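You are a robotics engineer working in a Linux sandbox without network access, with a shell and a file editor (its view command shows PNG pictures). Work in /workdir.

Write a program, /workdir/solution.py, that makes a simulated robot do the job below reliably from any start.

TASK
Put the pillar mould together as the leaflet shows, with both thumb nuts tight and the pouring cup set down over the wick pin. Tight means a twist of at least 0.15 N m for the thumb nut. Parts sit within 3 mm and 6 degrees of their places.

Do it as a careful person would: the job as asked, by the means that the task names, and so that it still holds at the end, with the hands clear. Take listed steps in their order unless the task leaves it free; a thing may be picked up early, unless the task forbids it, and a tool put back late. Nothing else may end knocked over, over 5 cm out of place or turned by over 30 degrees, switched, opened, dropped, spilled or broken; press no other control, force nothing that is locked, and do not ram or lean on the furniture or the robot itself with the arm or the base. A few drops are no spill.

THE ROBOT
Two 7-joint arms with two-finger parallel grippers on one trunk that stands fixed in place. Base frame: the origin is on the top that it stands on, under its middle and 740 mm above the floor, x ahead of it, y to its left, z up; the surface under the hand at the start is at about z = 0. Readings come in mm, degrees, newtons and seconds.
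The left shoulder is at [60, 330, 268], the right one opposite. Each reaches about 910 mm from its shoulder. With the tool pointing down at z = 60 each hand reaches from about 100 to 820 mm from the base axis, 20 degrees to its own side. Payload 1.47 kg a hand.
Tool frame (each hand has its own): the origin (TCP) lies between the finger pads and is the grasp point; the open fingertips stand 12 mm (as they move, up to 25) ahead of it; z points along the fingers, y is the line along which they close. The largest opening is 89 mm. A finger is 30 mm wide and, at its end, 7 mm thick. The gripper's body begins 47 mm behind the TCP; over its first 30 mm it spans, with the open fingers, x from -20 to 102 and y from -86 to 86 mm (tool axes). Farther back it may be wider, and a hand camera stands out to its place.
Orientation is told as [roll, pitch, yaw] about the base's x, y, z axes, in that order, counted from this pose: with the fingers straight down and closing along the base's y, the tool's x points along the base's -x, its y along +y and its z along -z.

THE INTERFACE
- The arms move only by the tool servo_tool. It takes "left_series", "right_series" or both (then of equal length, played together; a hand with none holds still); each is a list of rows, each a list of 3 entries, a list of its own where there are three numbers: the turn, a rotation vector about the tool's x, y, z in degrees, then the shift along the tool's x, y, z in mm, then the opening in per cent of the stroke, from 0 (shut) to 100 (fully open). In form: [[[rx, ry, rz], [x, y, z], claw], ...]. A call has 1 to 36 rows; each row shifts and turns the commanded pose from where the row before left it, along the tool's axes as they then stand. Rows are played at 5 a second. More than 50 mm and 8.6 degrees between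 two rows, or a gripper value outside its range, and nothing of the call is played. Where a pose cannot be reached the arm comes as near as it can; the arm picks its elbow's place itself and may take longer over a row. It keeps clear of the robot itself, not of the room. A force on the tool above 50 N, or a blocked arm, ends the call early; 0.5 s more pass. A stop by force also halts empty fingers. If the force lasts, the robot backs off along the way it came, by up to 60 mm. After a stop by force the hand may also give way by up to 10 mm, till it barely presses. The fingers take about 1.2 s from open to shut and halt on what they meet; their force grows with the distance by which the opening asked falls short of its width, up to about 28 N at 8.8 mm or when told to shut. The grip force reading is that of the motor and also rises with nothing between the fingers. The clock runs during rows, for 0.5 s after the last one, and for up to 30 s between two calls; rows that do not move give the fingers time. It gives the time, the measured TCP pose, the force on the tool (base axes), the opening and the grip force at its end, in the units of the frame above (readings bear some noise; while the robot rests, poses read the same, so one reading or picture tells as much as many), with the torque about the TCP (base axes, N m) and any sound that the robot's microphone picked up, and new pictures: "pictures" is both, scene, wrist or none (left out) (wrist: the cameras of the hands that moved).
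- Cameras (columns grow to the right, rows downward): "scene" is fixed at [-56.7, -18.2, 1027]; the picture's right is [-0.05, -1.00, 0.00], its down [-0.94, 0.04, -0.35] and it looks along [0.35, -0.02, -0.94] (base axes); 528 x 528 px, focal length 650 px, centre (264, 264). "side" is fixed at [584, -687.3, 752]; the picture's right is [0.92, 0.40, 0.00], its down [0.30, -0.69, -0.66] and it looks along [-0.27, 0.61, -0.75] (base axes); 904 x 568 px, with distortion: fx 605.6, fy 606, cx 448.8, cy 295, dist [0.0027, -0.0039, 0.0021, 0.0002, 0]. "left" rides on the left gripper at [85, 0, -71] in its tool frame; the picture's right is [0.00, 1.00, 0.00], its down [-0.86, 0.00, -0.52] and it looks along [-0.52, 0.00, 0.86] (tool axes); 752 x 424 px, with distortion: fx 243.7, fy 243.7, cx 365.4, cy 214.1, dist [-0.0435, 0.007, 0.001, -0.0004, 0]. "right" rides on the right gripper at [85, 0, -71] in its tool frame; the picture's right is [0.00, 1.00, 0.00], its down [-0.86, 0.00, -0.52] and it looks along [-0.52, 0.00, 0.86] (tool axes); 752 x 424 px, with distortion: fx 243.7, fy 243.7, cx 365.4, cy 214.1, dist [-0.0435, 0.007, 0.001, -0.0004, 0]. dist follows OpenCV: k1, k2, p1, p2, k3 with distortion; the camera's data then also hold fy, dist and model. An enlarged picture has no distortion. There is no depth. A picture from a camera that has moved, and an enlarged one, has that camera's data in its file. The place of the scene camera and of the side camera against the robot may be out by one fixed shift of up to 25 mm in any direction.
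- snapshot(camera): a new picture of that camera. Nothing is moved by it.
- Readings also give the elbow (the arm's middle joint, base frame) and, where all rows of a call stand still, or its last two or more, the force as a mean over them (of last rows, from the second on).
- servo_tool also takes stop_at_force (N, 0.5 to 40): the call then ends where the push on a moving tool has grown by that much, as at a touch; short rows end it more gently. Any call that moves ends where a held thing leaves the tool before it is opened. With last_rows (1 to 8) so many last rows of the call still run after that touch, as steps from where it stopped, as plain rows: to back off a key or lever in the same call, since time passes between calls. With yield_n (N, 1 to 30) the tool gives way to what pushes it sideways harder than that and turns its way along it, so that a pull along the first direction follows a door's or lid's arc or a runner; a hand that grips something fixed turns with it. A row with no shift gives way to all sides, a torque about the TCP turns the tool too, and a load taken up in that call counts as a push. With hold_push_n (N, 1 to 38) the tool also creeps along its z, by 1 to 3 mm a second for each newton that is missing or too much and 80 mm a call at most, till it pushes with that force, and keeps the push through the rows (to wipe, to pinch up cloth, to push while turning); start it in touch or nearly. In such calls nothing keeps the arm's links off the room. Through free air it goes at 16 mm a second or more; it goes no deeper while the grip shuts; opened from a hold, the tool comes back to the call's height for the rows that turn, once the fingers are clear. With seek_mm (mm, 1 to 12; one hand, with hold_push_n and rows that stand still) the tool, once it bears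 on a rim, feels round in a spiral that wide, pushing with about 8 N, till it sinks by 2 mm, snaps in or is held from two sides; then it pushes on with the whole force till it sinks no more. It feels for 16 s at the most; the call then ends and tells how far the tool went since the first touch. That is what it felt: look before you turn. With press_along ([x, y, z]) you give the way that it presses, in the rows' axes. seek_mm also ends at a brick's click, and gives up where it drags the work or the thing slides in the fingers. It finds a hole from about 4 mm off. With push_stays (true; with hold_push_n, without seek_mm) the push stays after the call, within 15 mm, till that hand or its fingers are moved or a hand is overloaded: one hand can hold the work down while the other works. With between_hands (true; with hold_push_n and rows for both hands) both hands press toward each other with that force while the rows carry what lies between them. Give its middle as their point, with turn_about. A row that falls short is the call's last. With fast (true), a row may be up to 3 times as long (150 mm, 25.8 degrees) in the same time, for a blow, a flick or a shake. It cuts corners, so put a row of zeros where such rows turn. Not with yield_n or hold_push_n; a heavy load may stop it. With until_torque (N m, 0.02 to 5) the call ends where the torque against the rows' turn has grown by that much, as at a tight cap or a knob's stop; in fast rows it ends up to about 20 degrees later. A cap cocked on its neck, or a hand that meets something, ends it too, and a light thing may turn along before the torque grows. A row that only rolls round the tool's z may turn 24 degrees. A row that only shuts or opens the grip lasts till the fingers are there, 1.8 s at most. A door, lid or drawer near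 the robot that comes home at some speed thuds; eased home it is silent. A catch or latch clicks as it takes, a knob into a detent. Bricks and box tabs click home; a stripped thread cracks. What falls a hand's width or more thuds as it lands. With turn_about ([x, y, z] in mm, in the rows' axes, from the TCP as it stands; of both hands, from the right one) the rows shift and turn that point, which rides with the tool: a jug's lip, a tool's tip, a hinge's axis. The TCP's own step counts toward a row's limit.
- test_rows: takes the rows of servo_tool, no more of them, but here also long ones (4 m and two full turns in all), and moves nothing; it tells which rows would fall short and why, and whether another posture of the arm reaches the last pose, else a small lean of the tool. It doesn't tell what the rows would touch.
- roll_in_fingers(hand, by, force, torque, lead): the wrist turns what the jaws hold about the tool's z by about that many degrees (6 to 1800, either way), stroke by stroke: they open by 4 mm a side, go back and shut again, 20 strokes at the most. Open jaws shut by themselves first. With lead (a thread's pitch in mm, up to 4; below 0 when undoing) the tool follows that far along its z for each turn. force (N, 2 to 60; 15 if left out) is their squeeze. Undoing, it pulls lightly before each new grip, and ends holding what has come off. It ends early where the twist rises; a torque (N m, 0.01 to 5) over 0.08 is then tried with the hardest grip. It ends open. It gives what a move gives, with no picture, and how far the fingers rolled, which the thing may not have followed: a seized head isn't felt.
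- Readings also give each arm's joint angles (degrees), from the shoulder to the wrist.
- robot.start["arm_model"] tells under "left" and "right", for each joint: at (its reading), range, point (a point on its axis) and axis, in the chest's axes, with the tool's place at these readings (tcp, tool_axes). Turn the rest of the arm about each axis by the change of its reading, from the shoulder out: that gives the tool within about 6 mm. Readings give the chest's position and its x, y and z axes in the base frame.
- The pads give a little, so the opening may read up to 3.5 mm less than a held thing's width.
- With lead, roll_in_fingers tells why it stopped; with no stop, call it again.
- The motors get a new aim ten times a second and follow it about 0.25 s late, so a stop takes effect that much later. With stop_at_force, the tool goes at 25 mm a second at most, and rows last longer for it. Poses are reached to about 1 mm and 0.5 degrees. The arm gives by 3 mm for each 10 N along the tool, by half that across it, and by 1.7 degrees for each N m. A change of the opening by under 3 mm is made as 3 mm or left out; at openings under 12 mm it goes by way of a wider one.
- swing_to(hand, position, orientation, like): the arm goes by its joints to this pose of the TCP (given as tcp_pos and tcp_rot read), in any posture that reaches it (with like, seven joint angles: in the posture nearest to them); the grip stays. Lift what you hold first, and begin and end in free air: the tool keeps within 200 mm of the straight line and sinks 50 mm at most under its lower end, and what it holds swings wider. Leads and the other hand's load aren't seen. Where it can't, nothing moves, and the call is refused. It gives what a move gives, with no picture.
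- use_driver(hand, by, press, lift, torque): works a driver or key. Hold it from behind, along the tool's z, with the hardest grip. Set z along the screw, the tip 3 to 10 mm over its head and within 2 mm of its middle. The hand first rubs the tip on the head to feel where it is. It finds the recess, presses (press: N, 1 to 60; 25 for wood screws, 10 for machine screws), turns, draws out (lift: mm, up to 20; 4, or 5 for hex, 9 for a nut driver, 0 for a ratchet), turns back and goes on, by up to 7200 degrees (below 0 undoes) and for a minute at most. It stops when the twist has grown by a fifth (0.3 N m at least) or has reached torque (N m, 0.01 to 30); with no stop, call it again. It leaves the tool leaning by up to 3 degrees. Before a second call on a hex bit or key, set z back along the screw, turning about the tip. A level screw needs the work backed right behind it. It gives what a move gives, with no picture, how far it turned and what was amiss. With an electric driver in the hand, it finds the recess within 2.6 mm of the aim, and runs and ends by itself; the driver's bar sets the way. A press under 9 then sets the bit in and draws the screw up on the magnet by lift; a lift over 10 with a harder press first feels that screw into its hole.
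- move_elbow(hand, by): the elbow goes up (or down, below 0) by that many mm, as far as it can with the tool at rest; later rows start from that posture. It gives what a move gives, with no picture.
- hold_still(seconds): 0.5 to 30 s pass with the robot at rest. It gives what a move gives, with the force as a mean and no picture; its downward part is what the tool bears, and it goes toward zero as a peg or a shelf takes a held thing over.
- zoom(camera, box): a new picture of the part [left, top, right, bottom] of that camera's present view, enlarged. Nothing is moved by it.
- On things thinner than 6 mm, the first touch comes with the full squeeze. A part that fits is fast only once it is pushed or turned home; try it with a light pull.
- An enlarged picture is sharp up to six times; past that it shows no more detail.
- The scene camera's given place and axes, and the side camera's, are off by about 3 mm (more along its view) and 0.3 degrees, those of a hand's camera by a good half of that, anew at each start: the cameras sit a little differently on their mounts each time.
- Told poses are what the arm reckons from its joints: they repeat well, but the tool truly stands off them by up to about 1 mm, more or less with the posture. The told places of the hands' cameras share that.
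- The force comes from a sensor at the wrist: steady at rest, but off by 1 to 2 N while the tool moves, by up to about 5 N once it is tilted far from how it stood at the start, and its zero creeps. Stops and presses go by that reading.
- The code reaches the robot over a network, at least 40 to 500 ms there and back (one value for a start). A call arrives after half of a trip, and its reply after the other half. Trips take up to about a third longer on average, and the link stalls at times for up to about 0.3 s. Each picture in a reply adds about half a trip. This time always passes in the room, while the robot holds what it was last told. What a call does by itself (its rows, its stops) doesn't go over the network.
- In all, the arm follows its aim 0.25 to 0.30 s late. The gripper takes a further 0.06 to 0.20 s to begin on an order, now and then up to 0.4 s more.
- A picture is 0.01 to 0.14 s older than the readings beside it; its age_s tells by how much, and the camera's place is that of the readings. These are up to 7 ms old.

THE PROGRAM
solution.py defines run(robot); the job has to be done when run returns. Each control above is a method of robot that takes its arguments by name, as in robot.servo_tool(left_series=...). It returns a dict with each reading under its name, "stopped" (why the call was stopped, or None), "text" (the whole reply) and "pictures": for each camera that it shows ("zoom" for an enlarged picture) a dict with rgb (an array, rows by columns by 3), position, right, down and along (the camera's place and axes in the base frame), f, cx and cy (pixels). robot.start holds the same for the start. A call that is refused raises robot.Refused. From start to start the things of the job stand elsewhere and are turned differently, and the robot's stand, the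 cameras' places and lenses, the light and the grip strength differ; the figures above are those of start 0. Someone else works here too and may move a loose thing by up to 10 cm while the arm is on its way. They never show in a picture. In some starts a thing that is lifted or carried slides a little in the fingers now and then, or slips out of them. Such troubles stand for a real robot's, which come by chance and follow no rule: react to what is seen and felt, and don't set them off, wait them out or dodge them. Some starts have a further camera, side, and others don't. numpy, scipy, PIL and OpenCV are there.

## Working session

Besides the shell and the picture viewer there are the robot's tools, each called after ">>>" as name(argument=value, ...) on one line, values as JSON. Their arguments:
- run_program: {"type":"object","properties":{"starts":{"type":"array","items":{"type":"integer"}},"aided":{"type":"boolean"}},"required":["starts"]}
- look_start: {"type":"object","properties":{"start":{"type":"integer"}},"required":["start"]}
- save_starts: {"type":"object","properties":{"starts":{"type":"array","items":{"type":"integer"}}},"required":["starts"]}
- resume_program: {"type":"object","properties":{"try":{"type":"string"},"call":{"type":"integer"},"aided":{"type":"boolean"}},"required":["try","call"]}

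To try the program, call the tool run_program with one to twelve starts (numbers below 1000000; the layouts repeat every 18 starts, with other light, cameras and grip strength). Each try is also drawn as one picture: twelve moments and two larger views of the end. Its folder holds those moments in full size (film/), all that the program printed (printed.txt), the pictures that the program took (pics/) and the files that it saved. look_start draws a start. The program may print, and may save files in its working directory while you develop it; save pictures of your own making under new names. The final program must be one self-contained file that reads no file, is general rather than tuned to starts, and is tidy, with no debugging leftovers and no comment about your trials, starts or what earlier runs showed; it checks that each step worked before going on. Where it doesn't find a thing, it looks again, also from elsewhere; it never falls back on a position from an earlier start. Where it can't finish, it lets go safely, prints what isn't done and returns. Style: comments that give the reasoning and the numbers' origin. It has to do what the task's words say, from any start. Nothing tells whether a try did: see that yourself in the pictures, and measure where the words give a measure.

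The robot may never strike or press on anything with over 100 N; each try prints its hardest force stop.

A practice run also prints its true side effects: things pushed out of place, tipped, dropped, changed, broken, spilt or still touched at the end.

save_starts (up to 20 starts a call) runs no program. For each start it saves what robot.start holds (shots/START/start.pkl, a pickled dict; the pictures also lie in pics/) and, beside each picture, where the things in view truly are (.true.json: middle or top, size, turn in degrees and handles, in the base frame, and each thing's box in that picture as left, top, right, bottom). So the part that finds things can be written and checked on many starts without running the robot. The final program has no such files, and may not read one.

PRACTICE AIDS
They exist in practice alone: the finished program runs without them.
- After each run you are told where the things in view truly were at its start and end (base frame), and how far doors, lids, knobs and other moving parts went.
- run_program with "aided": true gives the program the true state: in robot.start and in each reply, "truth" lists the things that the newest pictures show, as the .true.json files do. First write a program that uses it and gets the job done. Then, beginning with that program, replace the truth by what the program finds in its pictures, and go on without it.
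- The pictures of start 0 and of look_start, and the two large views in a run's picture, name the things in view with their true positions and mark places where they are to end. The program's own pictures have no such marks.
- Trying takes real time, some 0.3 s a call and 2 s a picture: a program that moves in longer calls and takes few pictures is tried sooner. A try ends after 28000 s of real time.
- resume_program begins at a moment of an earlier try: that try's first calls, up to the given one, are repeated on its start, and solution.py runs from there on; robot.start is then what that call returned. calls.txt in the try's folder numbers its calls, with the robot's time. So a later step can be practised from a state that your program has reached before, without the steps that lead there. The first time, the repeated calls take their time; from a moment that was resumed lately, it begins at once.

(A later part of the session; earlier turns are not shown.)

```bash
cd /workdir && cat src/40_motion.py src/60_rig.py
```

```text
# ----------------------------------------------------------------------------------------
# Arms and hands
# ----------------------------------------------------------------------------------------

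class Arm:
    """An arm's kinematics, from the model that the robot gives of it."""

    # A wall may stand 200 mm beside a shoulder (y = 330); the elbow's housing is 115 mm thick.
    ELBOW_SPREAD = 400.0
    JOINT_MARGIN = 8.0

    def __init__(self, model, chest):
        self.at, self.range = np.array(model["at"]), np.array(model["range"])
        self.points = apply(chest, model["point"])
        self.axes = unit(np.array(model["axis"]) @ chest[:3, :3].T)
        self.tool = chest @ from_axes(model["tcp"], *model["tool_axes"])
        self.shoulder = self.points[0]

    def forward(self, joints):
        """The tool's pose, and a point on each joint's axis and that axis."""
        pose, points, axes = np.eye(4), [], []
        for point, axis, angle in zip(self.points, self.axes, joints - self.at):
            points.append(pose[:3, :3] @ point + pose[:3, 3])
            axes.append(pose[:3, :3] @ axis)
            step = turn(axis, angle)
            step[:3, 3] = point - step[:3, :3] @ point
            pose = pose @ step
        return pose @ self.tool, np.array(points), np.array(axes)

    def solve(self, tool, seed, fixed=()):
        """The joints that reach the pose with the least change from seed, as rows do; or None."""
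        joints, lever = np.array(seed, float), 300.0  # mm that count as much as one radian
        for _ in range(25):
            pose, points, axes = self.forward(joints)
            twist = cv2.Rodrigues(tool[:3, :3] @ pose[:3, :3].T)[0].ravel()
            error = np.r_[place(tool) - place(pose), lever * twist]
            if np.linalg.norm(error) < 0.5:
                return joints
            jacobian = np.r_[np.cross(axes, place(pose) - points).T, lever * axes.T]
            jacobian[:, list(fixed)] = 0
            step = np.degrees(jacobian.T @ np.linalg.solve(jacobian @ jacobian.T + 100 * np.eye(6),
                                                           error))
            joints += step * min(1, 30 / abs(step).max())
        return None

    def follow(self, joints, goal):
        """The joints after a straight move to goal; None if the arm may not go that way."""
        for tool in straight(self.forward(joints)[0], goal, 40, 15):
            joints = self.solve(tool, joints)
            if joints is None or not self.allows(joints):
                return None
        return joints

    def slack(self, joints):
        """Degrees left to the nearest joint's end."""
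        return np.minimum(joints - self.range[:, 0], self.range[:, 1] - joints).min()

    def allows(self, joints):
        spheres = self.spheres(joints)
        # The forearm's corner is 30 mm slimmer than the elbow.
        spread = max(abs(spheres[3, 1]), abs(spheres[4, 1]) - 30)
        return self.slack(joints) > self.JOINT_MARGIN and spread < self.ELBOW_SPREAD

    def spheres(self, joints):
        """The links as rows of (x, y, z, radius): shoulder to elbow (3), corner (4) to flange."""
        tool, points, axes = self.forward(joints)
        corner = points[4] + axes[4] * ((points[3] - points[4]) @ axes[4])
        centres = np.vstack([np.linspace(points[0], points[3], 4), np.linspace(corner, points[4], 5),
                             apply(tool, [(0, 0, -330), (0, 0, -250)])])
        return np.c_[centres, [100, 85, 85, 100, 75, 60, 60, 70, 75, 55, 55]]

    def postures(self, tool):
        """Postures for a pose: with the elbow straight up first, then swung to the sides."""
        flange = apply(tool, (0, 0, -260)) - self.shoulder
        if np.linalg.norm(flange) > 720:  # upper arm 298, forearm 351, wrist 76
            return
        bearing = heading(flange) * np.sign(self.axes[0, 2])
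        upright = tool[2, 2] < -0.95
        for swivel in (0, 15, -15, 35, -35):
            for wrist in [(0, 60)] if upright else [(0, 60), (80, 60), (-80, 60), (0, -40)]:
                joints = self.solve(tool, [bearing, -10, swivel, 120, *wrist, 0], fixed=[2])
                if joints is not None:
                    joints[[0, 4, 6]] = wrap(joints[[0, 4, 6]])
                    if self.allows(joints):
                        yield joints


def straight(start, goal, step, angle):
    """Poses along the straight line to goal, at most step mm and angle degrees apart."""
    way, twist = place(goal) - place(start), rotation_vector(inverse(start) @ goal)
    count = max(1, math.ceil(max(np.linalg.norm(way) / step, np.linalg.norm(twist) / angle)))
    return [shift(way * k / count) @ start @ turn(twist, k / count) for k in range(1, count + 1)]


class Hand:
    """One arm with its gripper and camera: its newest readings and its simple moves."""

    def __init__(self, robot, name):
        start = robot.start
        self.robot, self.name, self.side = robot, name, 1 if name == "left" else -1
        self.arm = Arm(start["arm_model"][name],
                       from_axes(start["chest position"], *start["chest axes"]))
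        self.load = None       # what it holds: a Load
        self.lost_at = None    # where it was when it last lost a load
        self.read(start)
        self.aim = self.pose   # the commanded pose, from which rows count
        self.claw = 100.0
        self.shunned = []      # poses at which it has failed
        self.camera = Camera(name)
        self.lens = View(start["pictures"][name], self.camera)
        self.mount = inverse(self.pose) @ self.lens.told

    def own(self, x, y, z, yaw):
        """A pose with the fingers down, given for the left hand and mirrored for the right."""
        return pointing_down((x, y * self.side, z), yaw * self.side)

    def read(self, reply):
        def reading(key):
            return np.array(reply[f"{self.name}_{key}"], float)

        roll, pitch, yaw = reading("tcp_rot")
        self.pose = (shift(reading("tcp_pos")) @ turn(Z, yaw) @ turn(Y, pitch) @ turn(X, roll)
                     @ FINGERS_DOWN)
        self.joints, self.width = reading("joint angles"), float(reading("width"))
        self.force = reading("ft_force")
        self.stopped, self.rested = reply["stopped"], False
        if self.load and (self.width < self.load.width - 2.5 or self.told_of_loss()):
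            load, self.load, self.aim = self.load, None, self.pose
            self.lost_at = place(self.pose)
            # Left to themselves, the fingers might shut on a stud or the wick pin.
            self.set_opening(load.grasp.width + PLAY)
            raise Setback(f"the {load.shape.name} has slipped out of the fingers")
        return reply

    def told_of_loss(self):
        """The robot's own word of a loss may come a call after the fingers have shown it."""
        return "left the tool" in str(self.stopped)

    def series(self, poses):
        steps = [inverse(a) @ b for a, b in zip([self.aim, *poses], poses)]
        rows = [[rotation_vector(step).tolist(), place(step).tolist(), self.claw] for step in steps]
        return {f"{self.name}_series": rows}

    def play(self, poses, **options):
        """Go through the poses; False if the touch that was asked for ended the move early."""
        for first in range(0, len(poses), 36):
            batch = poses[first:first + 36]
            reply = self.read(self.robot.servo_tool(**self.series(batch), **options))
            fell_short = "out of reach" in reply["text"]
            self.aim = self.pose if self.stopped or fell_short else batch[-1]
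            if fell_short:
                self.shunned.append(poses[-1])
                raise OutOfReach(f"the {self.name} arm fell short of a pose")
            if self.told_of_loss():
                return self.play(straight(self.aim, poses[-1], 5, 3), **options)
            if self.stopped and "as much as was asked" in self.stopped:
                return False
            if self.stopped:
                raise Setback(f"the {self.name} hand was stopped: {self.stopped}")
        return True

    def shuns(self, tool):
        """Whether the hand has failed at about that pose, or straight above or below it."""
        return any(alike(tool, at_height(pose, tool[2, 3]), 15, 15) for pose in self.shunned)

    def reaches(self, goal):
        """Ask the robot whether a straight move to goal is open to this arm."""
        reply = self.robot.test_rows(**self.series(straight(self.aim, goal, 35, 7)))
        return "every row is in reach" in reply["text"]

    def move(self, goal):
        """A straight move through free air."""
        for _ in range(3):
            self.play(straight(self.aim, goal, 35, 7))
            if alike(self.pose, goal, 2.2, 1.3):  # what friction in the joints may leave
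                return
            self.aim = self.pose  # a push or a roll has moved the commanded pose

    def feel(self, goal, force, step=5.0):
        """A straight, slow move that ends at a touch; True if it got all the way."""
        return self.play(straight(self.aim, goal, step, 3), stop_at_force=force)

    def home_in(self, goal, point, force):
        """Come down the last few mm to goal so that point (tool frame) is right over its place.

        Friction leaves the joints up to 1 mm short, so each step adds what the one before
        left undone. Returns that correction, for going on downward; None after a touch.
        """
        bias, target = np.eye(4), apply(goal, point)
        for height in (6, 4, 2, 0):
            if not self.feel(bias @ shift(0, 0, height) @ goal, force):
                return None
            miss = 0.8 * (target - apply(self.pose, point))
            twist = 0.8 * rotation_vector(goal @ inverse(self.pose))[2]
            bias = shift(*miss[:2], 0) @ about(target, turn(Z, twist)) @ bias
        return bias

    def swing(self, goal, joints):
        """Go to the posture by the joints; False if the robot finds no way there."""
        yaw, pitch, roll = Rotation.from_matrix((goal @ FINGERS_DOWN)[:3, :3]).as_euler("ZYX", True)
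        try:
            self.read(self.robot.swing_to(hand=self.name, position=place(goal).tolist(),
                                          orientation=[roll, pitch, yaw], like=joints.tolist()))
        except self.robot.Refused:
            return False
        self.aim = self.pose if self.stopped else goal
        if self.told_of_loss():
            return self.swing(goal, joints)
        if self.stopped:
            raise Setback(f"the {self.name} arm was stopped: {self.stopped}")
        return True

    def set_opening(self, width):
        self.claw = min(100.0, 100 * width / STROKE)
        self.play([self.aim])

    def roll(self, by, torque):
        """Screw down what stands between the fingers; True once it takes that torque."""
        self.read(self.robot.roll_in_fingers(hand=self.name, by=by, torque=torque,
                                             lead=THREAD_PITCH))
        self.aim, self.claw = self.pose, 100 * self.width / STROKE
        slipping = re.search(r"strokes slip, at about ([\d.]+)", str(self.stopped))
        return ("rose to the torque" in str(self.stopped)
                or bool(slipping) and float(slipping[1]) > 0.85 * torque)

    def rest(self, seconds=0.5):
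        """The arm creeps on by some tenths of a millimetre after a call; wait that out."""
        if not self.rested:
            self.read(self.robot.hold_still(seconds=seconds))
            self.rested = True

    def view(self, picture):
        """Pictures and TCP readings disagree by about 1 mm; rows go by the readings."""
        tool = told_pose(picture) @ inverse(self.mount)  # its axes have more digits
        tool[:3, 3] = place(self.pose)
        return View({**picture, "position": place(tool @ self.mount)}, self.camera, tool,
                    self.width, self.lens.gain)

    def look_around(self):
        self.rest()
        return self.view(self.robot.snapshot(camera=self.name)["pictures"][self.name])

    def look_at(self, points, margin):
        """An enlarged picture of the points, with margin mm around them."""
        self.rest()
        self.lens.told = self.pose @ self.mount
        return self.view(enlarge(self.robot, self.lens, points, margin))
# ----------------------------------------------------------------------------------------
# Long moves
# ----------------------------------------------------------------------------------------

# Poses for the left hand (x, y, z, yaw); the right hand's are their mirror images.
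PARKING = (440, 400, 400, 180)
# The cameras look toward the robot, then toward each other, then away from the robot.
LOOKOUTS = [(400, 220, 330, 180), (430, 260, 300, 270), (360, 200, 300, 45)]


class Rig:
    """Both hands and the bench before them. One hand works while the other is parked."""

    def __init__(self, robot):
        self.hands = [Hand(robot, "right"), Hand(robot, "left")]
        for hand, other in zip(self.hands, self.hands[::-1]):
            hand.other = other
            hand.parked = next(hand.arm.postures(hand.own(*PARKING)))
        self.bench = Bench(self.hands)

    @staticmethod
    def above(hand, tool):
        return raised(tool, hand.load and hand.load.at(tool))

    def rise(self, hand):
        if not alike(self.above(hand, hand.aim), hand.aim, 5, 1):
            hand.move(self.above(hand, hand.aim))

    def swing_over(self, hand, tool):
        """Go to the travelling height above tool, in a posture that leads straight down to it."""
        planner, top = Planner(self.bench), self.above(hand, tool)
        self.rise(hand)
        joints, _ = planner.way_down(hand, top, tool, hand.other.joints)
        try:
            if joints is None:
                raise OutOfReach(f"the {hand.name} arm has no posture for a pose")
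            if abs(joints - hand.joints).max() < 4:
                hand.move(top)
            elif not self.swing_clear_of_things(planner, hand, top, joints):
                raise OutOfReach(f"the {hand.name} arm finds no way to a pose")
            if not alike(top, tool, 30, 1) and not hand.reaches(tool):
                raise OutOfReach(f"the {hand.name} arm cannot come down there")
        except OutOfReach:
            hand.shunned.append(tool)
            raise

    @staticmethod
    def swing_clear_of_things(planner, hand, goal, joints):
        """Swing straight to the posture if that way is open, else through a pose high up."""
        if planner.swing_clear(hand, hand.joints, joints) and hand.swing(goal, joints):
            return True
        vias = [(via, posture) for via in (hand.own(*LOOKOUTS[0]), hand.own(*PARKING))
                for posture in hand.arm.postures(via)]
        vias.sort(key=lambda via: -planner.swing_clear(hand, hand.joints, via[1])
                  - planner.swing_clear(hand, via[1], joints))
        return any(hand.swing(*via) and hand.swing(goal, joints) for via in vias[:3])

    def travel(self, hand, goal):
        if not alike(hand.aim, goal, 0.1, 0.1):
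            self.swing_over(hand, goal)
        if not alike(hand.aim, goal, 0.1, 0.1):
            hand.move(goal)

    def park(self, hand):
        self.travel(hand, hand.own(*PARKING))

    def viewpoints(self, hand, point):
        """Poses from which the hand sees the point from all round, in the order of its wrist.

        It stands right over the point, or farther out where the arm cannot fold that much.
        """
        planner, found = Planner(self.bench), []
        outward = unit((point - hand.arm.shoulder) * (1, 1, 0))
        for distance in (0, 50, 100, -60):
            for yaw in range(0, 360, 20):
                tool = pointing_down((*(point + distance * outward)[:2], 195), yaw)
                joints, _ = planner.way_down(hand, tool, tool, hand.other.parked)
                # The camera looks back past the fingers, toward the tool's -x.
                if (joints is not None and not hand.shuns(tool)
                        and distance * outward @ tool[:3, 0] > -20
                        and gripper_gap(tool, STROKE, planner.cloud) > 10):
                    found.append((joints[6], tool))
            if len(found) > 5:
                break
        return [tool for _, tool in sorted(found, key=lambda item: item[0])]

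    def look_round(self, hand, points, margin):
        """Close views of the points from three sides, as far as the hand gets there."""
        self.park(hand.other)
        poses, views = self.viewpoints(hand, np.mean(points, axis=0)), []
        for index in sorted({int(share * len(poses)) for share in (0.15, 0.5, 0.85) if poses}):
            with contextlib.suppress(OutOfReach):
                self.travel(hand, poses[index])
                views.append(hand.look_at(points, margin))
        return views

    def go_across(self, hand, point, tool):
        """Go where the point is seen from well aside of tool's camera."""
        for pose in sorted(self.viewpoints(hand, point), key=lambda pose: abs(
                angle_between(pose[:3, 0], tool[:3, 0] - tool[:3, 2]) - 75)):
            with contextlib.suppress(OutOfReach):
                return self.travel(hand, pose)

    def look_across(self, hand, part, tool):
        """A close view of the part that, together with one from tool, gives height and tilt."""
        self.go_across(hand, part.middle, tool)
        return hand.look_at(part.corners, 15)
```

```bash
cd /workdir && cat src/50_bench.py
```

```text
# ----------------------------------------------------------------------------------------
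# Grasps
# ----------------------------------------------------------------------------------------

MOST_LEAN = 65.0  # of the fingers, from straight down, when they take or leave a part
PLAY = 10.0       # how much wider than a part the fingers open: the studs leave no more room


class Grasp:
    """A way to hold a shape. pose is the tool's in the part's frame; tip is where the shut
    fingers end. Of two grasps that both work, the one with less cost is taken."""

    def __init__(self, tip, closing, approach, width, cost=0.0):
        self.pose = from_axes(tip - tip_reach(width) * approach,
                              np.cross(closing, approach), closing, approach)
        self.width, self.cost = width, cost


class Load:
    """A part that the tool has just shut on. pose is the part's in the tool's frame."""

    def __init__(self, part, grasp, tool, width):
        self.shape, self.grasp, self.width, self.origin = part.shape, grasp, width, part.pose
        # The pads centre and square the part; along their faces it stays as it was met.
        error = inverse(part.pose @ grasp.pose) @ tool
        self.pose = inverse(grasp.pose @ shift(place(error) * (1, 0, 1))
                            @ turn(Y, rotation_vector(error)[1]))

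    def at(self, tool):
        return Part(self.shape, tool @ self.pose)

    def squash(self):
        """The halves are rubber: in the grip they narrow to the fingers' opening."""
        narrowing = np.diag([1, self.width / self.grasp.width if self.shape is HALF else 1, 1, 1])
        return self.grasp.pose @ narrowing @ inverse(self.grasp.pose)


def around(step):
    return [turn(Z, angle) for angle in range(0, 360, step)]


def grasps_from_above(shape):
    """The grasps with which an upright part can be put into the mould."""
    if shape is HALF:
        # By the narrow end, set back so that the 30 mm pads miss the other half.
        return [Grasp((0, 17, 58), s * X, -Z, 50) for s in (1, -1)]
    if shape is COLLAR:
        # Off its middle, since the palm comes down as far as the wick pin's top.
        return [Grasp((x, 0, z), s * Y, -Z, 56, cost) for x in (31, -31) for s in (1, -1)
                for z, cost in ((-4, 0), (1, 2), (3.5, 7))]
    if shape is PLATE:
        return [Grasp((0, 0, z), s * Y, -Z, 46, cost) for s in (1, -1)
                for z, cost in ((1, 0), (3.5, 5))]
    height, width = {NUT: (2.5, 25.4), CUP: (16, 46), PIN: (PIN_LENGTH - 34, 4)}[shape]
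    return [Grasp((0, 0, height), spin[:3, 1], -Z, width) for spin in around(30)]


def holds(part):
    """Where the pads may close on a part: the point, the closing direction, the width and
    how far the fingertips may go past the point, the firmest hold first."""
    shape = part.shape
    if shape is HALF:
        return [(*hold, (16, 9, 4, -1)) for hold in [((0, 11, 62), X, 50), ((0, 11, 20), X, 56),
                                                     ((17, 11, 60), Y, 22), ((-17, 11, 60), Y, 22)]]
    if not shape.is_round:  # by its long sides, or by its faces if it stands on edge
        side = shape.high[1]
        return [hold for x in (0, 30, -30, 55, -55) for hold in [
            ((x, 0, 4), Y, 2 * side, (3, 0.5)),
            ((x, side - 8, 4), Z, 8, (8,)), ((x, 8 - side, 4), Z, 8, (8,))]]
    level = unit(np.cross(part.pose[2, :3], Z)) if 5 < part.tilt < 175 else X
    if shape is PIN:
        return [((0, 0, z), level, 4, (15, 5, 1.2)) for z in (107, 90, 70, 35)]
    height, width, depths = {NUT: (9.5, 25.4, (7, 4, 1.5)), CUP: (22, 46, (14, 8, 3))}[shape]
    return [((0, 0, height), spin[:3, :3] @ level, width, depths) for spin in around(30)[:6]] + [
        (shape.middle, Z, shape.high[2], depths)]


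def grasps_from_any_side(part):
    """Grasps for standing a part up or fetching it out of a tight place."""
    grasps = []
    for point, closing, width, depths in holds(part):
        slant = abs(part.pose[2, :3] @ closing)
        for angle, s in itertools.product(range(0, 360, 15), (1, -1)):
            approach = turn(closing, angle)[:3, :3] @ (X if abs(closing[2]) > 0.5 else Z)
            lean = angle_between(part.pose[:3, :3] @ approach, -Z)
            grasps += [Grasp(point + depth * approach, s * closing, approach, width,
                             cost=rank + slant + (lean / 40) ** 2)
                       for rank, depth in enumerate(depths) if lean < MOST_LEAN]
    skin = part.shape.skin[::3]
    return [grasp for grasp in grasps if gripper_gap(grasp.pose, grasp.width + 2, skin) > 0]


# ----------------------------------------------------------------------------------------
# What stands on the bench, and how the arms keep clear of it
# ----------------------------------------------------------------------------------------

TRAVEL_HEIGHT = 168.0  # the wick pin ends at 140, and a swing sags a little


def box_corners(boxes):
    return np.array([corner for box in boxes for corner in itertools.product(*box.T)])


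def lowest_point(tool, width=0.0):
    return apply(tool, box_corners(gripper_boxes(width)))[:, 2].min()


def headroom(tool, held):
    """How far the hand and the part that it holds, if any, are above the travelling height."""
    return min(lowest_point(tool), held.corners[:, 2].min() if held else math.inf) - TRAVEL_HEIGHT


def raised(tool, held=None):
    """The pose above tool in which hand and part pass over everything on the board."""
    return shift(0, 0, max(0, -headroom(tool, held))) @ tool


def gripper_gap(tool, width, cloud):
    """The distance from the gripper to the nearest of the points, up to 25 mm."""
    boxes = gripper_boxes(width)
    local = apply(inverse(tool), cloud)
    local = local[np.all((local > boxes[:, 0].min(0) - 25) & (local < boxes[:, 1].max(0) + 25), 1)]
    outside = np.maximum(boxes[:, 0] - local[:, None], local[:, None] - boxes[:, 1]).clip(0)
    return math.sqrt(np.square(outside).sum(2).min(initial=25 ** 2))


def post(xy, radius, low, high):
    return np.vstack([ring(radius, z)[::4, :3] + (*xy, 0) for z in np.arange(low, high, 10)])


class Bench:
    """The mould base with what stands around it, the loose parts and the fitted ones.

    The base's frame has x along the board and y away from the robot. site is that frame as
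    it was at first, with the base in the middle of the board and the leaflet behind it.
    """

    def __init__(self, hands):
        self.base = self.site = None
        self.props = []   # the pin's stand and the bars under the flat parts
        self.loose = []
        self.fitted = {}  # step: its seat, in the base's frame
        # The robot refuses to bring a gripper nearer than 85 mm to the axis of its own
        # column, or to that of the other column and the shoulder on it.
        self.columns = {hand: np.vstack([post(hand.arm.shoulder[:2], 85, 0, 200),
                                         post(hand.other.arm.shoulder[:2], 87, 0, 340)])
                        for hand in hands}
        # The scene camera's pole stands on the origin, with a foot and a bracket.
        self.pole = np.vstack([post((0, 0), 55, 0, 60), post((40, 0), 35, 55, 110),
                               post((-10, 0), 35, 60, 700)])

    def set_base(self, base):
        self.base = Part(BASE, base.pose @ turn(Z, 0 if base.pose[0, 1] > 0 else 180))
        if self.site is None:
            self.site = self.base.pose

    def local(self, xy):
        return apply(inverse(self.site), (xy[0], xy[1], 0))[:2]

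    def support(self, xy):
        """The height of the top under xy: the board is 800 by 320."""
        along, across = self.local(xy)
        return BOARD_TOP if abs(along) < 400 and -150 < across < 170 else 0.0

    def may_hold_a_part(self, xy):
        """Leaves out the leaflet, the walls and the floor, which bear the parts' colours too."""
        along, across = self.local(xy)
        return xy[0] > 20 and abs(along) < 600 and across < (200 if abs(along) < 230 else 350)

    def in_mould(self, step):
        return Part(step.shape, self.base.pose @ self.fitted[step])

    def parts(self, without=None):
        """Everything on the bench but one part or one step's part."""
        if self.base is None:
            return []
        fitted = [self.in_mould(step) for step in self.fitted if step is not without]
        return [part for part in (self.base, *self.props, *self.loose, *fitted)
                if part is not without]

    def furniture(self):
        if self.base is None:
            return self.pole
        # The leaflet leans back from 185 mm behind the base to a height of 265.
        leaflet = [(x, 185 + 195 * t, 265 * t - BOARD_TOP)
                   for x in range(-240, 241, 15) for t in np.linspace(0, 1, 25)]
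        return np.vstack([self.pole, apply(self.site, leaflet)])

    def cloud(self, without=None):
        """Points on everything that a gripper must not meet."""
        return np.vstack([self.furniture(), *(part.skin[::2] for part in self.parts(without))])

    def floor_gap(self, tool, width):
        corners = apply(tool, box_corners(gripper_boxes(width)))
        lowest = corners[np.argsort(corners[:, 2])[:24]]
        return min(corner[2] - self.support(corner) for corner in lowest)

    def free_spots(self, part):
        """Places on the board with room around them to set the part down, the roomiest first."""
        grid = itertools.product(range(-345, 346, 30), range(-100, 121, 20), [0])
        spots = apply(self.site, list(grid))[:, :2]
        room = cKDTree(self.cloud(without=part)[:, :2]).query(spots)[0] - part.shape.radius
        merit = np.minimum(room, 70) - 0.1 * np.linalg.norm(spots - (380, 0), axis=1)
        chosen = []
        for index in np.argsort(-merit):
            if room[index] > 15 and all(math.dist(spots[index], spot) > 90 for spot in chosen):
                chosen.append(spots[index])
        return chosen[:6]


class Planner:
    """Judges poses and postures against the bench as it is now."""

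    def __init__(self, bench, without=None):
        self.bench, self.cloud = bench, bench.cloud(without)
        self.tree = cKDTree(self.cloud)
        self.known = {}

    def links_clear(self, hand, joints, other_joints):
        spheres = hand.arm.spheres(joints)[2:]
        others = hand.other.arm.spheres(other_joints)
        gaps = np.linalg.norm(spheres[:, None, :3] - others[:, :3], axis=2) - others[:, 3]
        room = np.minimum.reduce([gaps.min(1), self.tree.query(spheres[:, :3])[0],
                                  spheres[:, 2] - BOARD_TOP])
        return np.all(room > spheres[:, 3])

    def way_down(self, hand, top, tool, other_joints):
        """A posture at top from which the arm can come straight to tool, and the one there."""
        if any(gripper_gap(pose, STROKE, self.bench.columns[hand]) == 0
               for pose in straight(top, tool, 50, 90) + [top]):
            return None, None
        for joints in hand.arm.postures(top):
            low = hand.arm.follow(joints, tool)
            if low is not None and all(self.links_clear(hand, q, other_joints)
                                       for q in (joints, low)):
                return joints, low
        return None, None

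    def swing_clear(self, hand, start, end):
        """Whether hand and load stay in free air while the joints go evenly from start to end."""
        for joints in np.linspace(start, end, 12)[1:]:
            tool = hand.arm.forward(joints)[0]
            if not (abs(hand.arm.spheres(joints)[3, 1]) < Arm.ELBOW_SPREAD + 10
                    and headroom(tool, hand.load and hand.load.at(tool)) > -22
                    and gripper_gap(tool, hand.width, self.cloud) > 5
                    and self.links_clear(hand, joints, hand.other.joints)):
                return False
        return True

    def room(self, tool, width):
        """The least gap around the gripper while it shuts on that width."""
        openings = (width, width + PLAY)
        if min(self.bench.floor_gap(tool, opening) for opening in openings) < 0.3:
            return 0.0
        return min(gripper_gap(tool, opening, self.cloud) for opening in openings)

    def cost(self, hand, part, grasp):
        """How awkward it is to take or leave the part where it is, with that grasp."""
        tool = part.pose @ grasp.pose
        key = (hand.name, grasp.width, *np.round(tool[:3].ravel(), 2))
            self.known[key] = math.inf
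            gap = self.room(tool, grasp.width)
            if gap > 1.2 and not hand.shuns(tool):
                top, low = self.way_down(hand, raised(tool, part), tool, hand.other.parked)
                if top is not None:
                    slack = min(hand.arm.slack(top), hand.arm.slack(low))
                    radius = np.linalg.norm((place(tool) - hand.arm.shoulder)[:2])
                    self.known[key] = 12 / gap + 25 / slack + ((radius - 400) / 200) ** 2

    def fitting(self, hands, part, seats):
        """The best (cost, hand, grasp, seat) that takes the part straight to one of the seats."""
        best = (math.inf, None, None, None)
        if part.tilt < 25:
            grasps = grasps_from_above(part.shape)
        else:  # the pin cannot stand by itself; the hand goes level to set it in
            grasps = grasps_from_any_side(part) if part.shape is PIN else []
        for hand, grasp in itertools.product(hands, grasps):
            taking = grasp.cost + self.cost(hand, part, grasp)
            for seat in seats if taking < best[0] else []:
                seated = Part(part.shape, self.bench.base.pose @ seat)
                cost = taking + self.cost(hand, seated, grasp)
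                if cost < best[0]:
                    best = (cost, hand, grasp, seat)
        return best

    def staging(self, hands, part):
        """A (hand, grasp, part as it is let go) that brings it to a free spot, or None.

        It is set upright if that can be done, else on its side, else on its head, so that
        a hand can go on from there. Failing all that, it is set down as it hangs.
        """
        spots, grasps = self.bench.free_spots(part), grasps_from_any_side(part)
        if part.shape in (COLLAR, PLATE):
            aims = [(0,)]
        elif part.shape is PIN:
            aims = [(90, -90)]
        else:
            aims = [(0,), (90, -90), (180,)][:1 + (part.tilt > 25) + (part.tilt > 135)]
        for tilts in [*aims, None]:
            best = (math.inf, None)
            for (awkwardness, grasp, rest), hand in itertools.product(
                    turnings(part.shape, grasps, tilts), hands):
                if awkwardness + 3 > best[0]:  # taking and leaving cost 3 at the very least
                    break
                taking = awkwardness + self.cost(hand, part, grasp)
                if taking + 1.5 > best[0] or taking == math.inf:
                    continue
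                onward = onward_grasps(settled(rest))
                for spot, spin in itertools.product(spots, around(45)):
                    goal = rest.moved(shift(spot, 0) @ spin)
                    cost = taking + self.cost(hand, goal, grasp)
                    if cost < best[0] and (tilts is None or any(
                            self.cost(other, settled(goal), way) < 8
                            for way in onward for other in hands)):
                        best = (cost, (hand, grasp, goal))
            if best[1]:
                return best[1]
        return None


def turnings(shape, grasps, tilts):
    """Ways to set a part down with the grasps, the easiest first.

    It is turned about the line between the pads to one of the tilts, or for None so that the
    fingers point down. Each way is (awkwardness, grasp, the part let go over the origin).
    """
    ways = []
    for grasp in grasps:
        if tilts is None:
            attitudes = [FINGERS_DOWN @ inverse(grasp.pose)]
        elif abs(grasp.pose[2, 1]) > 0.5 and not shape.is_round:
            # Held by its faces, it is let go at a slant, from which it falls flat.
            attitudes = [turn(grasp.pose[:3, 0], slant) for slant in (32, -32, 42, -42)]
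        else:
            attitudes = [turn(grasp.pose[:3, 1], tilt) for tilt in tilts]
        for attitude in attitudes:
            lean = angle_between((attitude @ grasp.pose)[:3, 2], -Z)
            if lean < MOST_LEAN:
                rest = resting(shape, attitude, (0, 0), BOARD_TOP)
                # A fingertip may meet the board first; the part then drops the last bit.
                drop = max(0, BOARD_TOP + 0.5 - min(lowest_point(rest.pose @ grasp.pose, opening)
                                                    for opening in grasp.width + np.r_[0, PLAY]))
                if drop < 3.5:
                    ways.append((grasp.cost + (lean / 40) ** 2 + drop / 2, grasp,
                                 rest.moved(shift(0, 0, drop))))
    return sorted(ways, key=lambda way: way[0])


def settled(part):
    """How a part that is let go on the board comes to lie."""
    return resting(part.shape, levelled(part).pose, part.middle, BOARD_TOP)


def onward_grasps(part):
    """A few grasps that would bring a part on the board nearer to being fitted."""
    if part.tilt < 25:
        grasps = grasps_from_above(part.shape)
    else:
        tilts = (90, -90) if part.tilt > 135 or part.shape is PIN else (0,)
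        grasps = [way[1] for way in turnings(part.shape, grasps_from_any_side(part), tilts)]
    return [grasp for grasp in grasps
            if lowest_point(part.pose @ grasp.pose, grasp.width) > BOARD_TOP + 0.3][:4]
```

```bash
cd /workdir && cat src/70_scout.py
```

```text
# ----------------------------------------------------------------------------------------
# The leaflet's steps
# ----------------------------------------------------------------------------------------

class Step:
    """One part of the leaflet. seats are its equally good poses in the base's frame; entry is
    how far above its seat it first meets the mould; push is the force that seats it."""

    def __init__(self, name, shape, seats, entry, push):
        self.name, self.shape, self.seats, self.entry, self.push = name, shape, seats, entry, push


def at_level(z, step, x=0.0):
    """Seats at z above the pocket's floor, turned in steps of so many degrees."""
    return [shift(x, 0, POCKET_FLOOR + z) @ spin for spin in around(step)]


HOLE_DEPTH = 15.0    # of the pin's hole, as felt with the pin
THREAD_LENGTH = 6.5  # a nut drops freely to this far above the plate, as counted in turns
# The pocket is 1.2 mm wider than both halves; they share that play.
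HALF_SEATS = [seat @ shift(0, 0.25, 0) for seat in at_level(0, 180)]
# The collar lies on the halves' shoulders, the plate on their tops, the cup 7 deep in the plate.
STEPS = [
    Step("wick pin", PIN, at_level(-HOLE_DEPTH, 30), HOLE_DEPTH, 4),
    Step("first mould half", HALF, HALF_SEATS, 8, 8),
    Step("second mould half", HALF, HALF_SEATS, 8, 8),
    Step("clamp collar", COLLAR, at_level(40, 180), 40, 8),
    Step("top plate", PLATE, at_level(80, 180), 23, 8),
    Step("first thumb nut", NUT, at_level(88 + THREAD_LENGTH, 30, STUD_SPAN), 8.5, 10),
    Step("second thumb nut", NUT, at_level(88 + THREAD_LENGTH, 30, -STUD_SPAN), 8.5, 10),
    Step("pouring cup", CUP, at_level(81, 30), 29, 4),
]


# ----------------------------------------------------------------------------------------
# Finding things
# ----------------------------------------------------------------------------------------

class Scout:
    """Keeps the picture of the bench up to date."""

    def __init__(self, rig):
        self.rig, self.bench, self.hands = rig, rig.bench, rig.hands
        self.disproved = []  # parts as they were wrongly thought to lie
        self.patches = []    # (colour, place) of what the last survey could not make out

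    def look_out(self, lookout):
        # A hand that has reached across to the other's side has to make way first.
        for hand in sorted(self.hands, key=lambda hand: hand.side * hand.pose[1, 3]):
            self.rig.travel(hand, hand.own(*lookout))
            if hand.claw < 100:  # shut fingers stand in the middle of the picture
                hand.set_opening(STROKE)
        return {hand: hand.look_around() for hand in self.hands}

    @staticmethod
    def likely_places(model, views, area):
        """The best few (hand, guess) for a part that is known by its edges alone."""
        guesses = [(score, hand, guess) for hand, view in views.items()
                   for score, guess in poses_by_edges(model, view, area)]
        for _, hand, guess in sorted(guesses, key=lambda item: -item[0])[:5]:
            yield hand, guess

    def find_base(self):
        """Make sure that the base is where it was, or else find it."""
        bench, model = self.bench, Part(BASE, shift(0, 0, BOARD_TOP))
        for lookout in LOOKOUTS:
            views = self.look_out(lookout)
            for hand, guess in itertools.chain(
                    [(hand, bench.base) for hand in views if bench.base],
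                    self.likely_places(model, views, (160, -350, 600, 350))):
                stack = [Part(step.shape, guess.pose @ seat) for step, seat in bench.fitted.items()]
                base, share = fit(guess, [hand.look_at(guess.corners, 20)], RESTING, 8, stack)
                if share > 0.5:
                    bench.set_base(resting(BASE, turn(Z, heading(base.pose[:3, 0])), base.middle,
                                           BOARD_TOP))
                    return
        raise GiveUp("the mould base is not to be seen")

    def calibrate(self, hand):
        """Find how the camera sits on the hand, from three sides of the base, which stays put."""
        views = self.rig.look_round(hand, self.bench.base.skin[::20], 8)
        if len(views) < 3:
            raise Setback(f"the {hand.name} hand does not get round the mould base")
        base, share = fit(self.bench.base, views, LEVEL, 8, calibrate=hand.camera)
        if share < 0.6:
            hand.camera.fix = np.eye(4)
            raise Setback("the pictures of the base do not agree")
        self.bench.set_base(base)

    def sight_base(self, hand, *on_it):
        """Measure the base from where the hand is: it may have been shifted, and the arm's
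        small errors vary with its posture."""
        bench = self.bench
        view = hand.look_at(bench.base.skin[::20], 8)
        held = [hand.load.at(view.tool)] if hand.load else []
        others = [*bench.parts(without=bench.base), *held, *on_it]
        base, share = fit(bench.base, [view], LEVEL, 3, others)
        if share < 0.8:
            base, share = max((base, share), fit(bench.base, [view], LEVEL, 12, others),
                              key=lambda result: result[1])
        if share < 0.5:
            raise Setback("the mould base is not where it was")
        bench.set_base(base)
        return view

    def look_over_mould(self):
        """Bring the nearer hand to where it sees the mould well, unless one is there."""
        middle = self.bench.base.middle
        hand = min(self.hands, key=lambda hand: math.dist(place(hand.pose), middle))
        if math.dist(place(hand.pose), (*middle[:2], 195)) > 70 or hand.pose[2, 2] > -0.95:
            self.rig.park(hand.other)
            self.rig.go_across(hand, middle, hand.pose)
        return hand

    def sight_pin(self):
        """The wick pin, which may lean by 2 degrees in its hole, and two views of it."""
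        bench, hand = self.bench, self.look_over_mould()
        first, first_base = self.sight_base(hand), bench.base.pose
        self.rig.go_across(hand, bench.base.middle, hand.pose)
        views = [first, self.sight_base(hand)]
        first.told = bench.base.pose @ inverse(first_base) @ first.told  # now both agree on the base
        foot, others = place(bench.in_mould(STEPS[0]).pose), bench.parts(without=STEPS[0])
        pin, _ = max((fit(Part(PIN, shift(foot) @ turn(X, a) @ turn(Y, b)), views,
                          (0.1, 0.1, 0.1, 0.7, 0.7, 0.1), 2.2, others, frame=shift(foot))
                      for a, b in itertools.product((0, 0.9, -0.9, 1.8, -1.8), repeat=2)
                      if math.hypot(a, b) < 2.2),
                     key=lambda result: result[1])
        return pin, views

    def pin_is_down(self):
        """Whether the wick pin ends where it should, and not a hole's depth higher."""
        pin, views = self.sight_pin()
        others = self.bench.parts(without=STEPS[0])
        high, _ = fit(pin.moved(shift(HOLE_DEPTH * pin.axis)), views, (1,) * 6, 1.8, others)
        beyond = np.concatenate([edges.hits(high.pose)[edges.local[:, 2] > PIN_LENGTH - 11] for edges
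                                 in (Edges(high, view, others, 0.7, False) for view in views)])
        return beyond.sum() < 0.75 * max(len(beyond), 20)

    def missing(self, shape):
        return (sum(step.shape is shape for step in STEPS)
                - sum(part.shape is shape for part in self.bench.parts()))

    def survey(self):
        """Find the loose parts, from one lookout after the other till none is missing."""
        known, self.bench.loose, self.patches = self.bench.loose, [], []
        for lookout in LOOKOUTS:
            views = self.look_out(lookout)
            known = [part for part in known if not self.recognise(part, views)]
            self.find_stand(views)
            self.find_coloured(views)
            for shape in (PLATE, PIN):
                self.find_grey(shape, views)
            if not any(self.missing(step.shape) for step in STEPS):
                return

    def recognise(self, part, views):
        """Whether the part is seen to lie as it did; it is then noted."""
        for hand in sorted(views, key=lambda hand: math.dist(views[hand].eye, part.middle)):
            if self.missing(part.shape):
                found, share = refit(part, [hand.look_at(part.corners, 10)], 4, self.bench.parts())
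                if share > (0.6 if part.shape is PIN else 0.75):
                    self.note(found)
                    return True
        return False

    def fits_in(self, part):
        """Whether there is room for the part there, above the table and beside the known ones."""
        bench = self.bench
        return part.middle[2] > bench.support(part.middle) - 2 and not any(
            other.shape.contains(apply(inverse(other.pose), part.skin)).mean() > 0.3
            or other.shape is part.shape and math.dist(other.middle, part.middle) < 10
            for other in bench.parts())

    def note(self, part):
        """Add a part to the loose ones, unless that place is taken by a known one."""
        bench = self.bench
        if not self.missing(part.shape) or not self.fits_in(part):
            return
        if part.shape in (PIN, COLLAR, PLATE) and part.tilt > 90:  # both ways up are alike
            part.turn_over()
        bench.loose.append(part)
        if part.shape in (COLLAR, PLATE) and not bench.fitted:  # these are laid out on two bars
            for x in (42, -42):
                bar = Part(BAR, at_height(levelled(part).pose @ shift(x, 0, 0), BOARD_TOP))
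                if all(math.dist(bar.middle, prop.middle) > 10 for prop in bench.props):
                    bench.props.append(bar)

    def glimpse(self, part):
        """Note a part that one picture suggests, unless a closer look has disproved that before."""
        if not any(other.shape is part.shape and math.dist(other.middle, part.middle) < 15
                   for other in self.disproved):
            self.note(part)

    def search_area(self):
        x, y = place(self.bench.site)[:2]
        return 60, y - 480, x + 240, y + 480

    def find_stand(self, views):
        """Find the wick pin's stand, and the pin in it, 3 mm above the board."""
        bench = self.bench
        if not self.missing(PIN):
            return
        model = Part(STAND, shift(0, 0, BOARD_TOP))
        for hand, guess in self.likely_places(model, views, self.search_area()):
            stand, share = fit(guess, [hand.look_at(guess.corners, 20)], LEVEL, 6)
            if share > 0.6:
                bench.props = [stand, *(prop for prop in bench.props if prop.shape is not STAND)]
                if self.recognise(Part(PIN, stand.pose @ shift(0, 0, 3)), views):
                    return

    def find_coloured(self, views):
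        bench = self.bench
        for shapes, z in (([HALF], 40), ([COLLAR], 20), ([NUT, CUP], 20)):
            tried = []
            while any(map(self.missing, shapes)):
                spots = [(math.dist(point, view.eye), hand, point) for hand, view in views.items()
                         for point, area in blobs(view, shapes[0].colour, z, bench.parts())
                         if area > 100 and bench.may_hold_a_part(point)
                         and all(h is not hand or math.dist(point, p) > 10 for h, p in tried)]
                if not spots:
                    break
                _, hand, point = min(spots, key=lambda spot: spot[0])
                tried.append((hand, point))
                view = hand.look_at(point, shapes[-1].radius + 25)
                part, score = max((pose_by_colour(shape, [view], point[:2], bench.support,
                                                  bench.parts()) for shape in shapes),
                                  key=lambda result: result[1])
                if score > 0.62:
                    self.glimpse(part)
                else:
                    self.patches.append((shapes[0].colour, point))

    def find_grey(self, shape, views):
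        """Plate and pin are as grey as the board, so they are known by their edges alone."""
        if not self.missing(shape):
            return
        model = resting(shape, shape.rests[-1], (0, 0), BOARD_TOP + 4 * (shape is PLATE))
        for hand, guess in self.likely_places(model, views, self.search_area()):
            if self.missing(shape):
                part, share = fit(guess, [hand.look_at(guess.corners, 20)], (10, 10, 6, 2, 2, 10),
                                  6, self.bench.parts())
                if share > 0.6:
                    self.glimpse(part)

    def examine(self, shape, spot, radius, guesses=()):
        """Look all round a spot for a part that may lie any way at all; True if it is found."""
        bench, views = self.bench, []
        spot = np.r_[spot[:2], 40]
        for hand in sorted(self.hands, key=lambda hand: -hand.side * spot[1]):
            if len(views) < 2:
                views += self.rig.look_round(hand, [spot], radius)
        if len(views) < 2:
            return False
        known = bench.parts()
        results = [refit(guess, views, 4, known) for guess in
                   [*guesses, *search(shape, views, known, spot, radius)] if self.fits_in(guess)]
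        part, share = max(results, key=lambda result: result[1], default=(None, 0))
        if share > 0.55:
            part.examined = True
            self.note(part)
        return len(bench.parts()) > len(known)

    def hunt(self, shape):
        """Search closely where a part was lost, where its colour shows, and then everywhere."""
        bench, searched = self.bench, []
        spots = [hand.lost_at for hand in self.hands if hand.lost_at is not None]
        for hand in self.hands:
            hand.lost_at = None
        spots += [point for colour, point in self.patches if colour == shape.colour]
        spots += [apply(bench.site, (x, y, 0))
                  for y in (0, -170) for x in (0, 180, -180, 360, -360)]
        for spot in spots:
            if all(math.dist(spot[:2], other[:2]) > 50 for other in searched):
                searched.append(spot)
                if self.examine(shape, spot, 125):
                    return

    def confirm(self, part, views, reach):
        """Refine a loose part's pose from close views. If they leave doubt, the part is looked
        for anew from all round, and False returned."""
        bench = self.bench
        found, share = refit(part, views, reach, bench.parts(without=part))
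        if share > (0.5 if part.examined or part.shape is PIN else 0.72):
            part.pose = found.pose
            return True
        bench.loose.remove(part)
        if not self.examine(part.shape, part.middle, part.shape.radius + 50, [found]):
            self.disproved.append(part)
            raise Setback(f"the {part.shape.name} is not where it was")
        return False

    def sight_load(self, hand):
        """Measure how the load sits in the fingers now: it may have slid or pivoted."""
        load = hand.load
        skin = load.at(hand.pose).skin[::10]
        view = hand.look_at([skin, skin - 15 * Z], 8)
        pads, held = view.tool @ shift(0, 0, 15), view.tool @ load.pose @ load.squash()
        # A long thin pin looks the same at any depth, so it gets less leeway.
        spread = (0.3, 1, 0.3, 0.5, 0.1, 0.1) if load.shape is PIN else (3, 1, 3, 0.5, 5, 0.5)
        guesses = [(held, 1)] + [
            (shift(-drop * Z) @ pads @ turn(Y, angle) @ inverse(pads) @ held, 4)
            for angle in (0, 10, -10, 22, -22) for drop in (0, 5, -5, 10, -10, 17, 24)]
        best, best_share = None, 0.45
        for guess, reach in guesses:
            part, share = fit(Part(load.shape, guess), [view], spread, reach, self.bench.parts(),
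                              frame=pads)
            if share > best_share + 0.03:
                best, best_share = part, share
            if share > 0.78:
                break
        if best is None:
            raise Setback(f"the {load.shape.name} is not in the fingers as it should be")
        load.pose = inverse(view.tool) @ best.pose @ inverse(load.squash())

    def inspect(self, hand, step, seat):
        """Check that the step's part is on that seat, and keep account of it.

        The limits leave a third of the task's 3 mm and 6 degrees to the pictures' error.
        """
        bench = self.bench
        bench.fitted.pop(step, None)
        self.sight_base(hand, Part(step.shape, bench.base.pose @ seat))
        guess, others = Part(step.shape, bench.base.pose @ seat), bench.parts()
        views = [hand.look_at(guess.corners, 10)]
        for attempt in range(3):
            if attempt == 1:
                views.append(self.rig.look_across(hand, guess, hand.pose))
            if attempt == 2:
                part, share = fit(guess, views, FREE, 12, others)
            elif step.shape is PIN:
                part, share = refit(guess, views, 3, others)
            else:
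                part, share = fit(guess, views, (2, 2, 2, 2, 2, 2), 3, others)
            if step.shape is NUT:  # it may sit anywhere on its thread
                top = step.seats[0][2, 3]
                seat = at_height(seat, np.clip(part.pose[2, 3] - BOARD_TOP,
                                               top - THREAD_LENGTH, top))
            nominal = Part(step.shape, bench.base.pose @ seat)
            error = rotation_vector(inverse(nominal.pose) @ part.pose)[:3 - step.shape.is_round]
            limit = 3 if step.shape is PIN else 2  # the cup will set a leaning pin upright
            if (share > 0.6 and math.dist(part.middle, nominal.middle) < limit
                    and np.linalg.norm(error) < 4):
                bench.fitted[step] = seat
                return True
        if share > 0.6:
            self.note(part)
        return False
```

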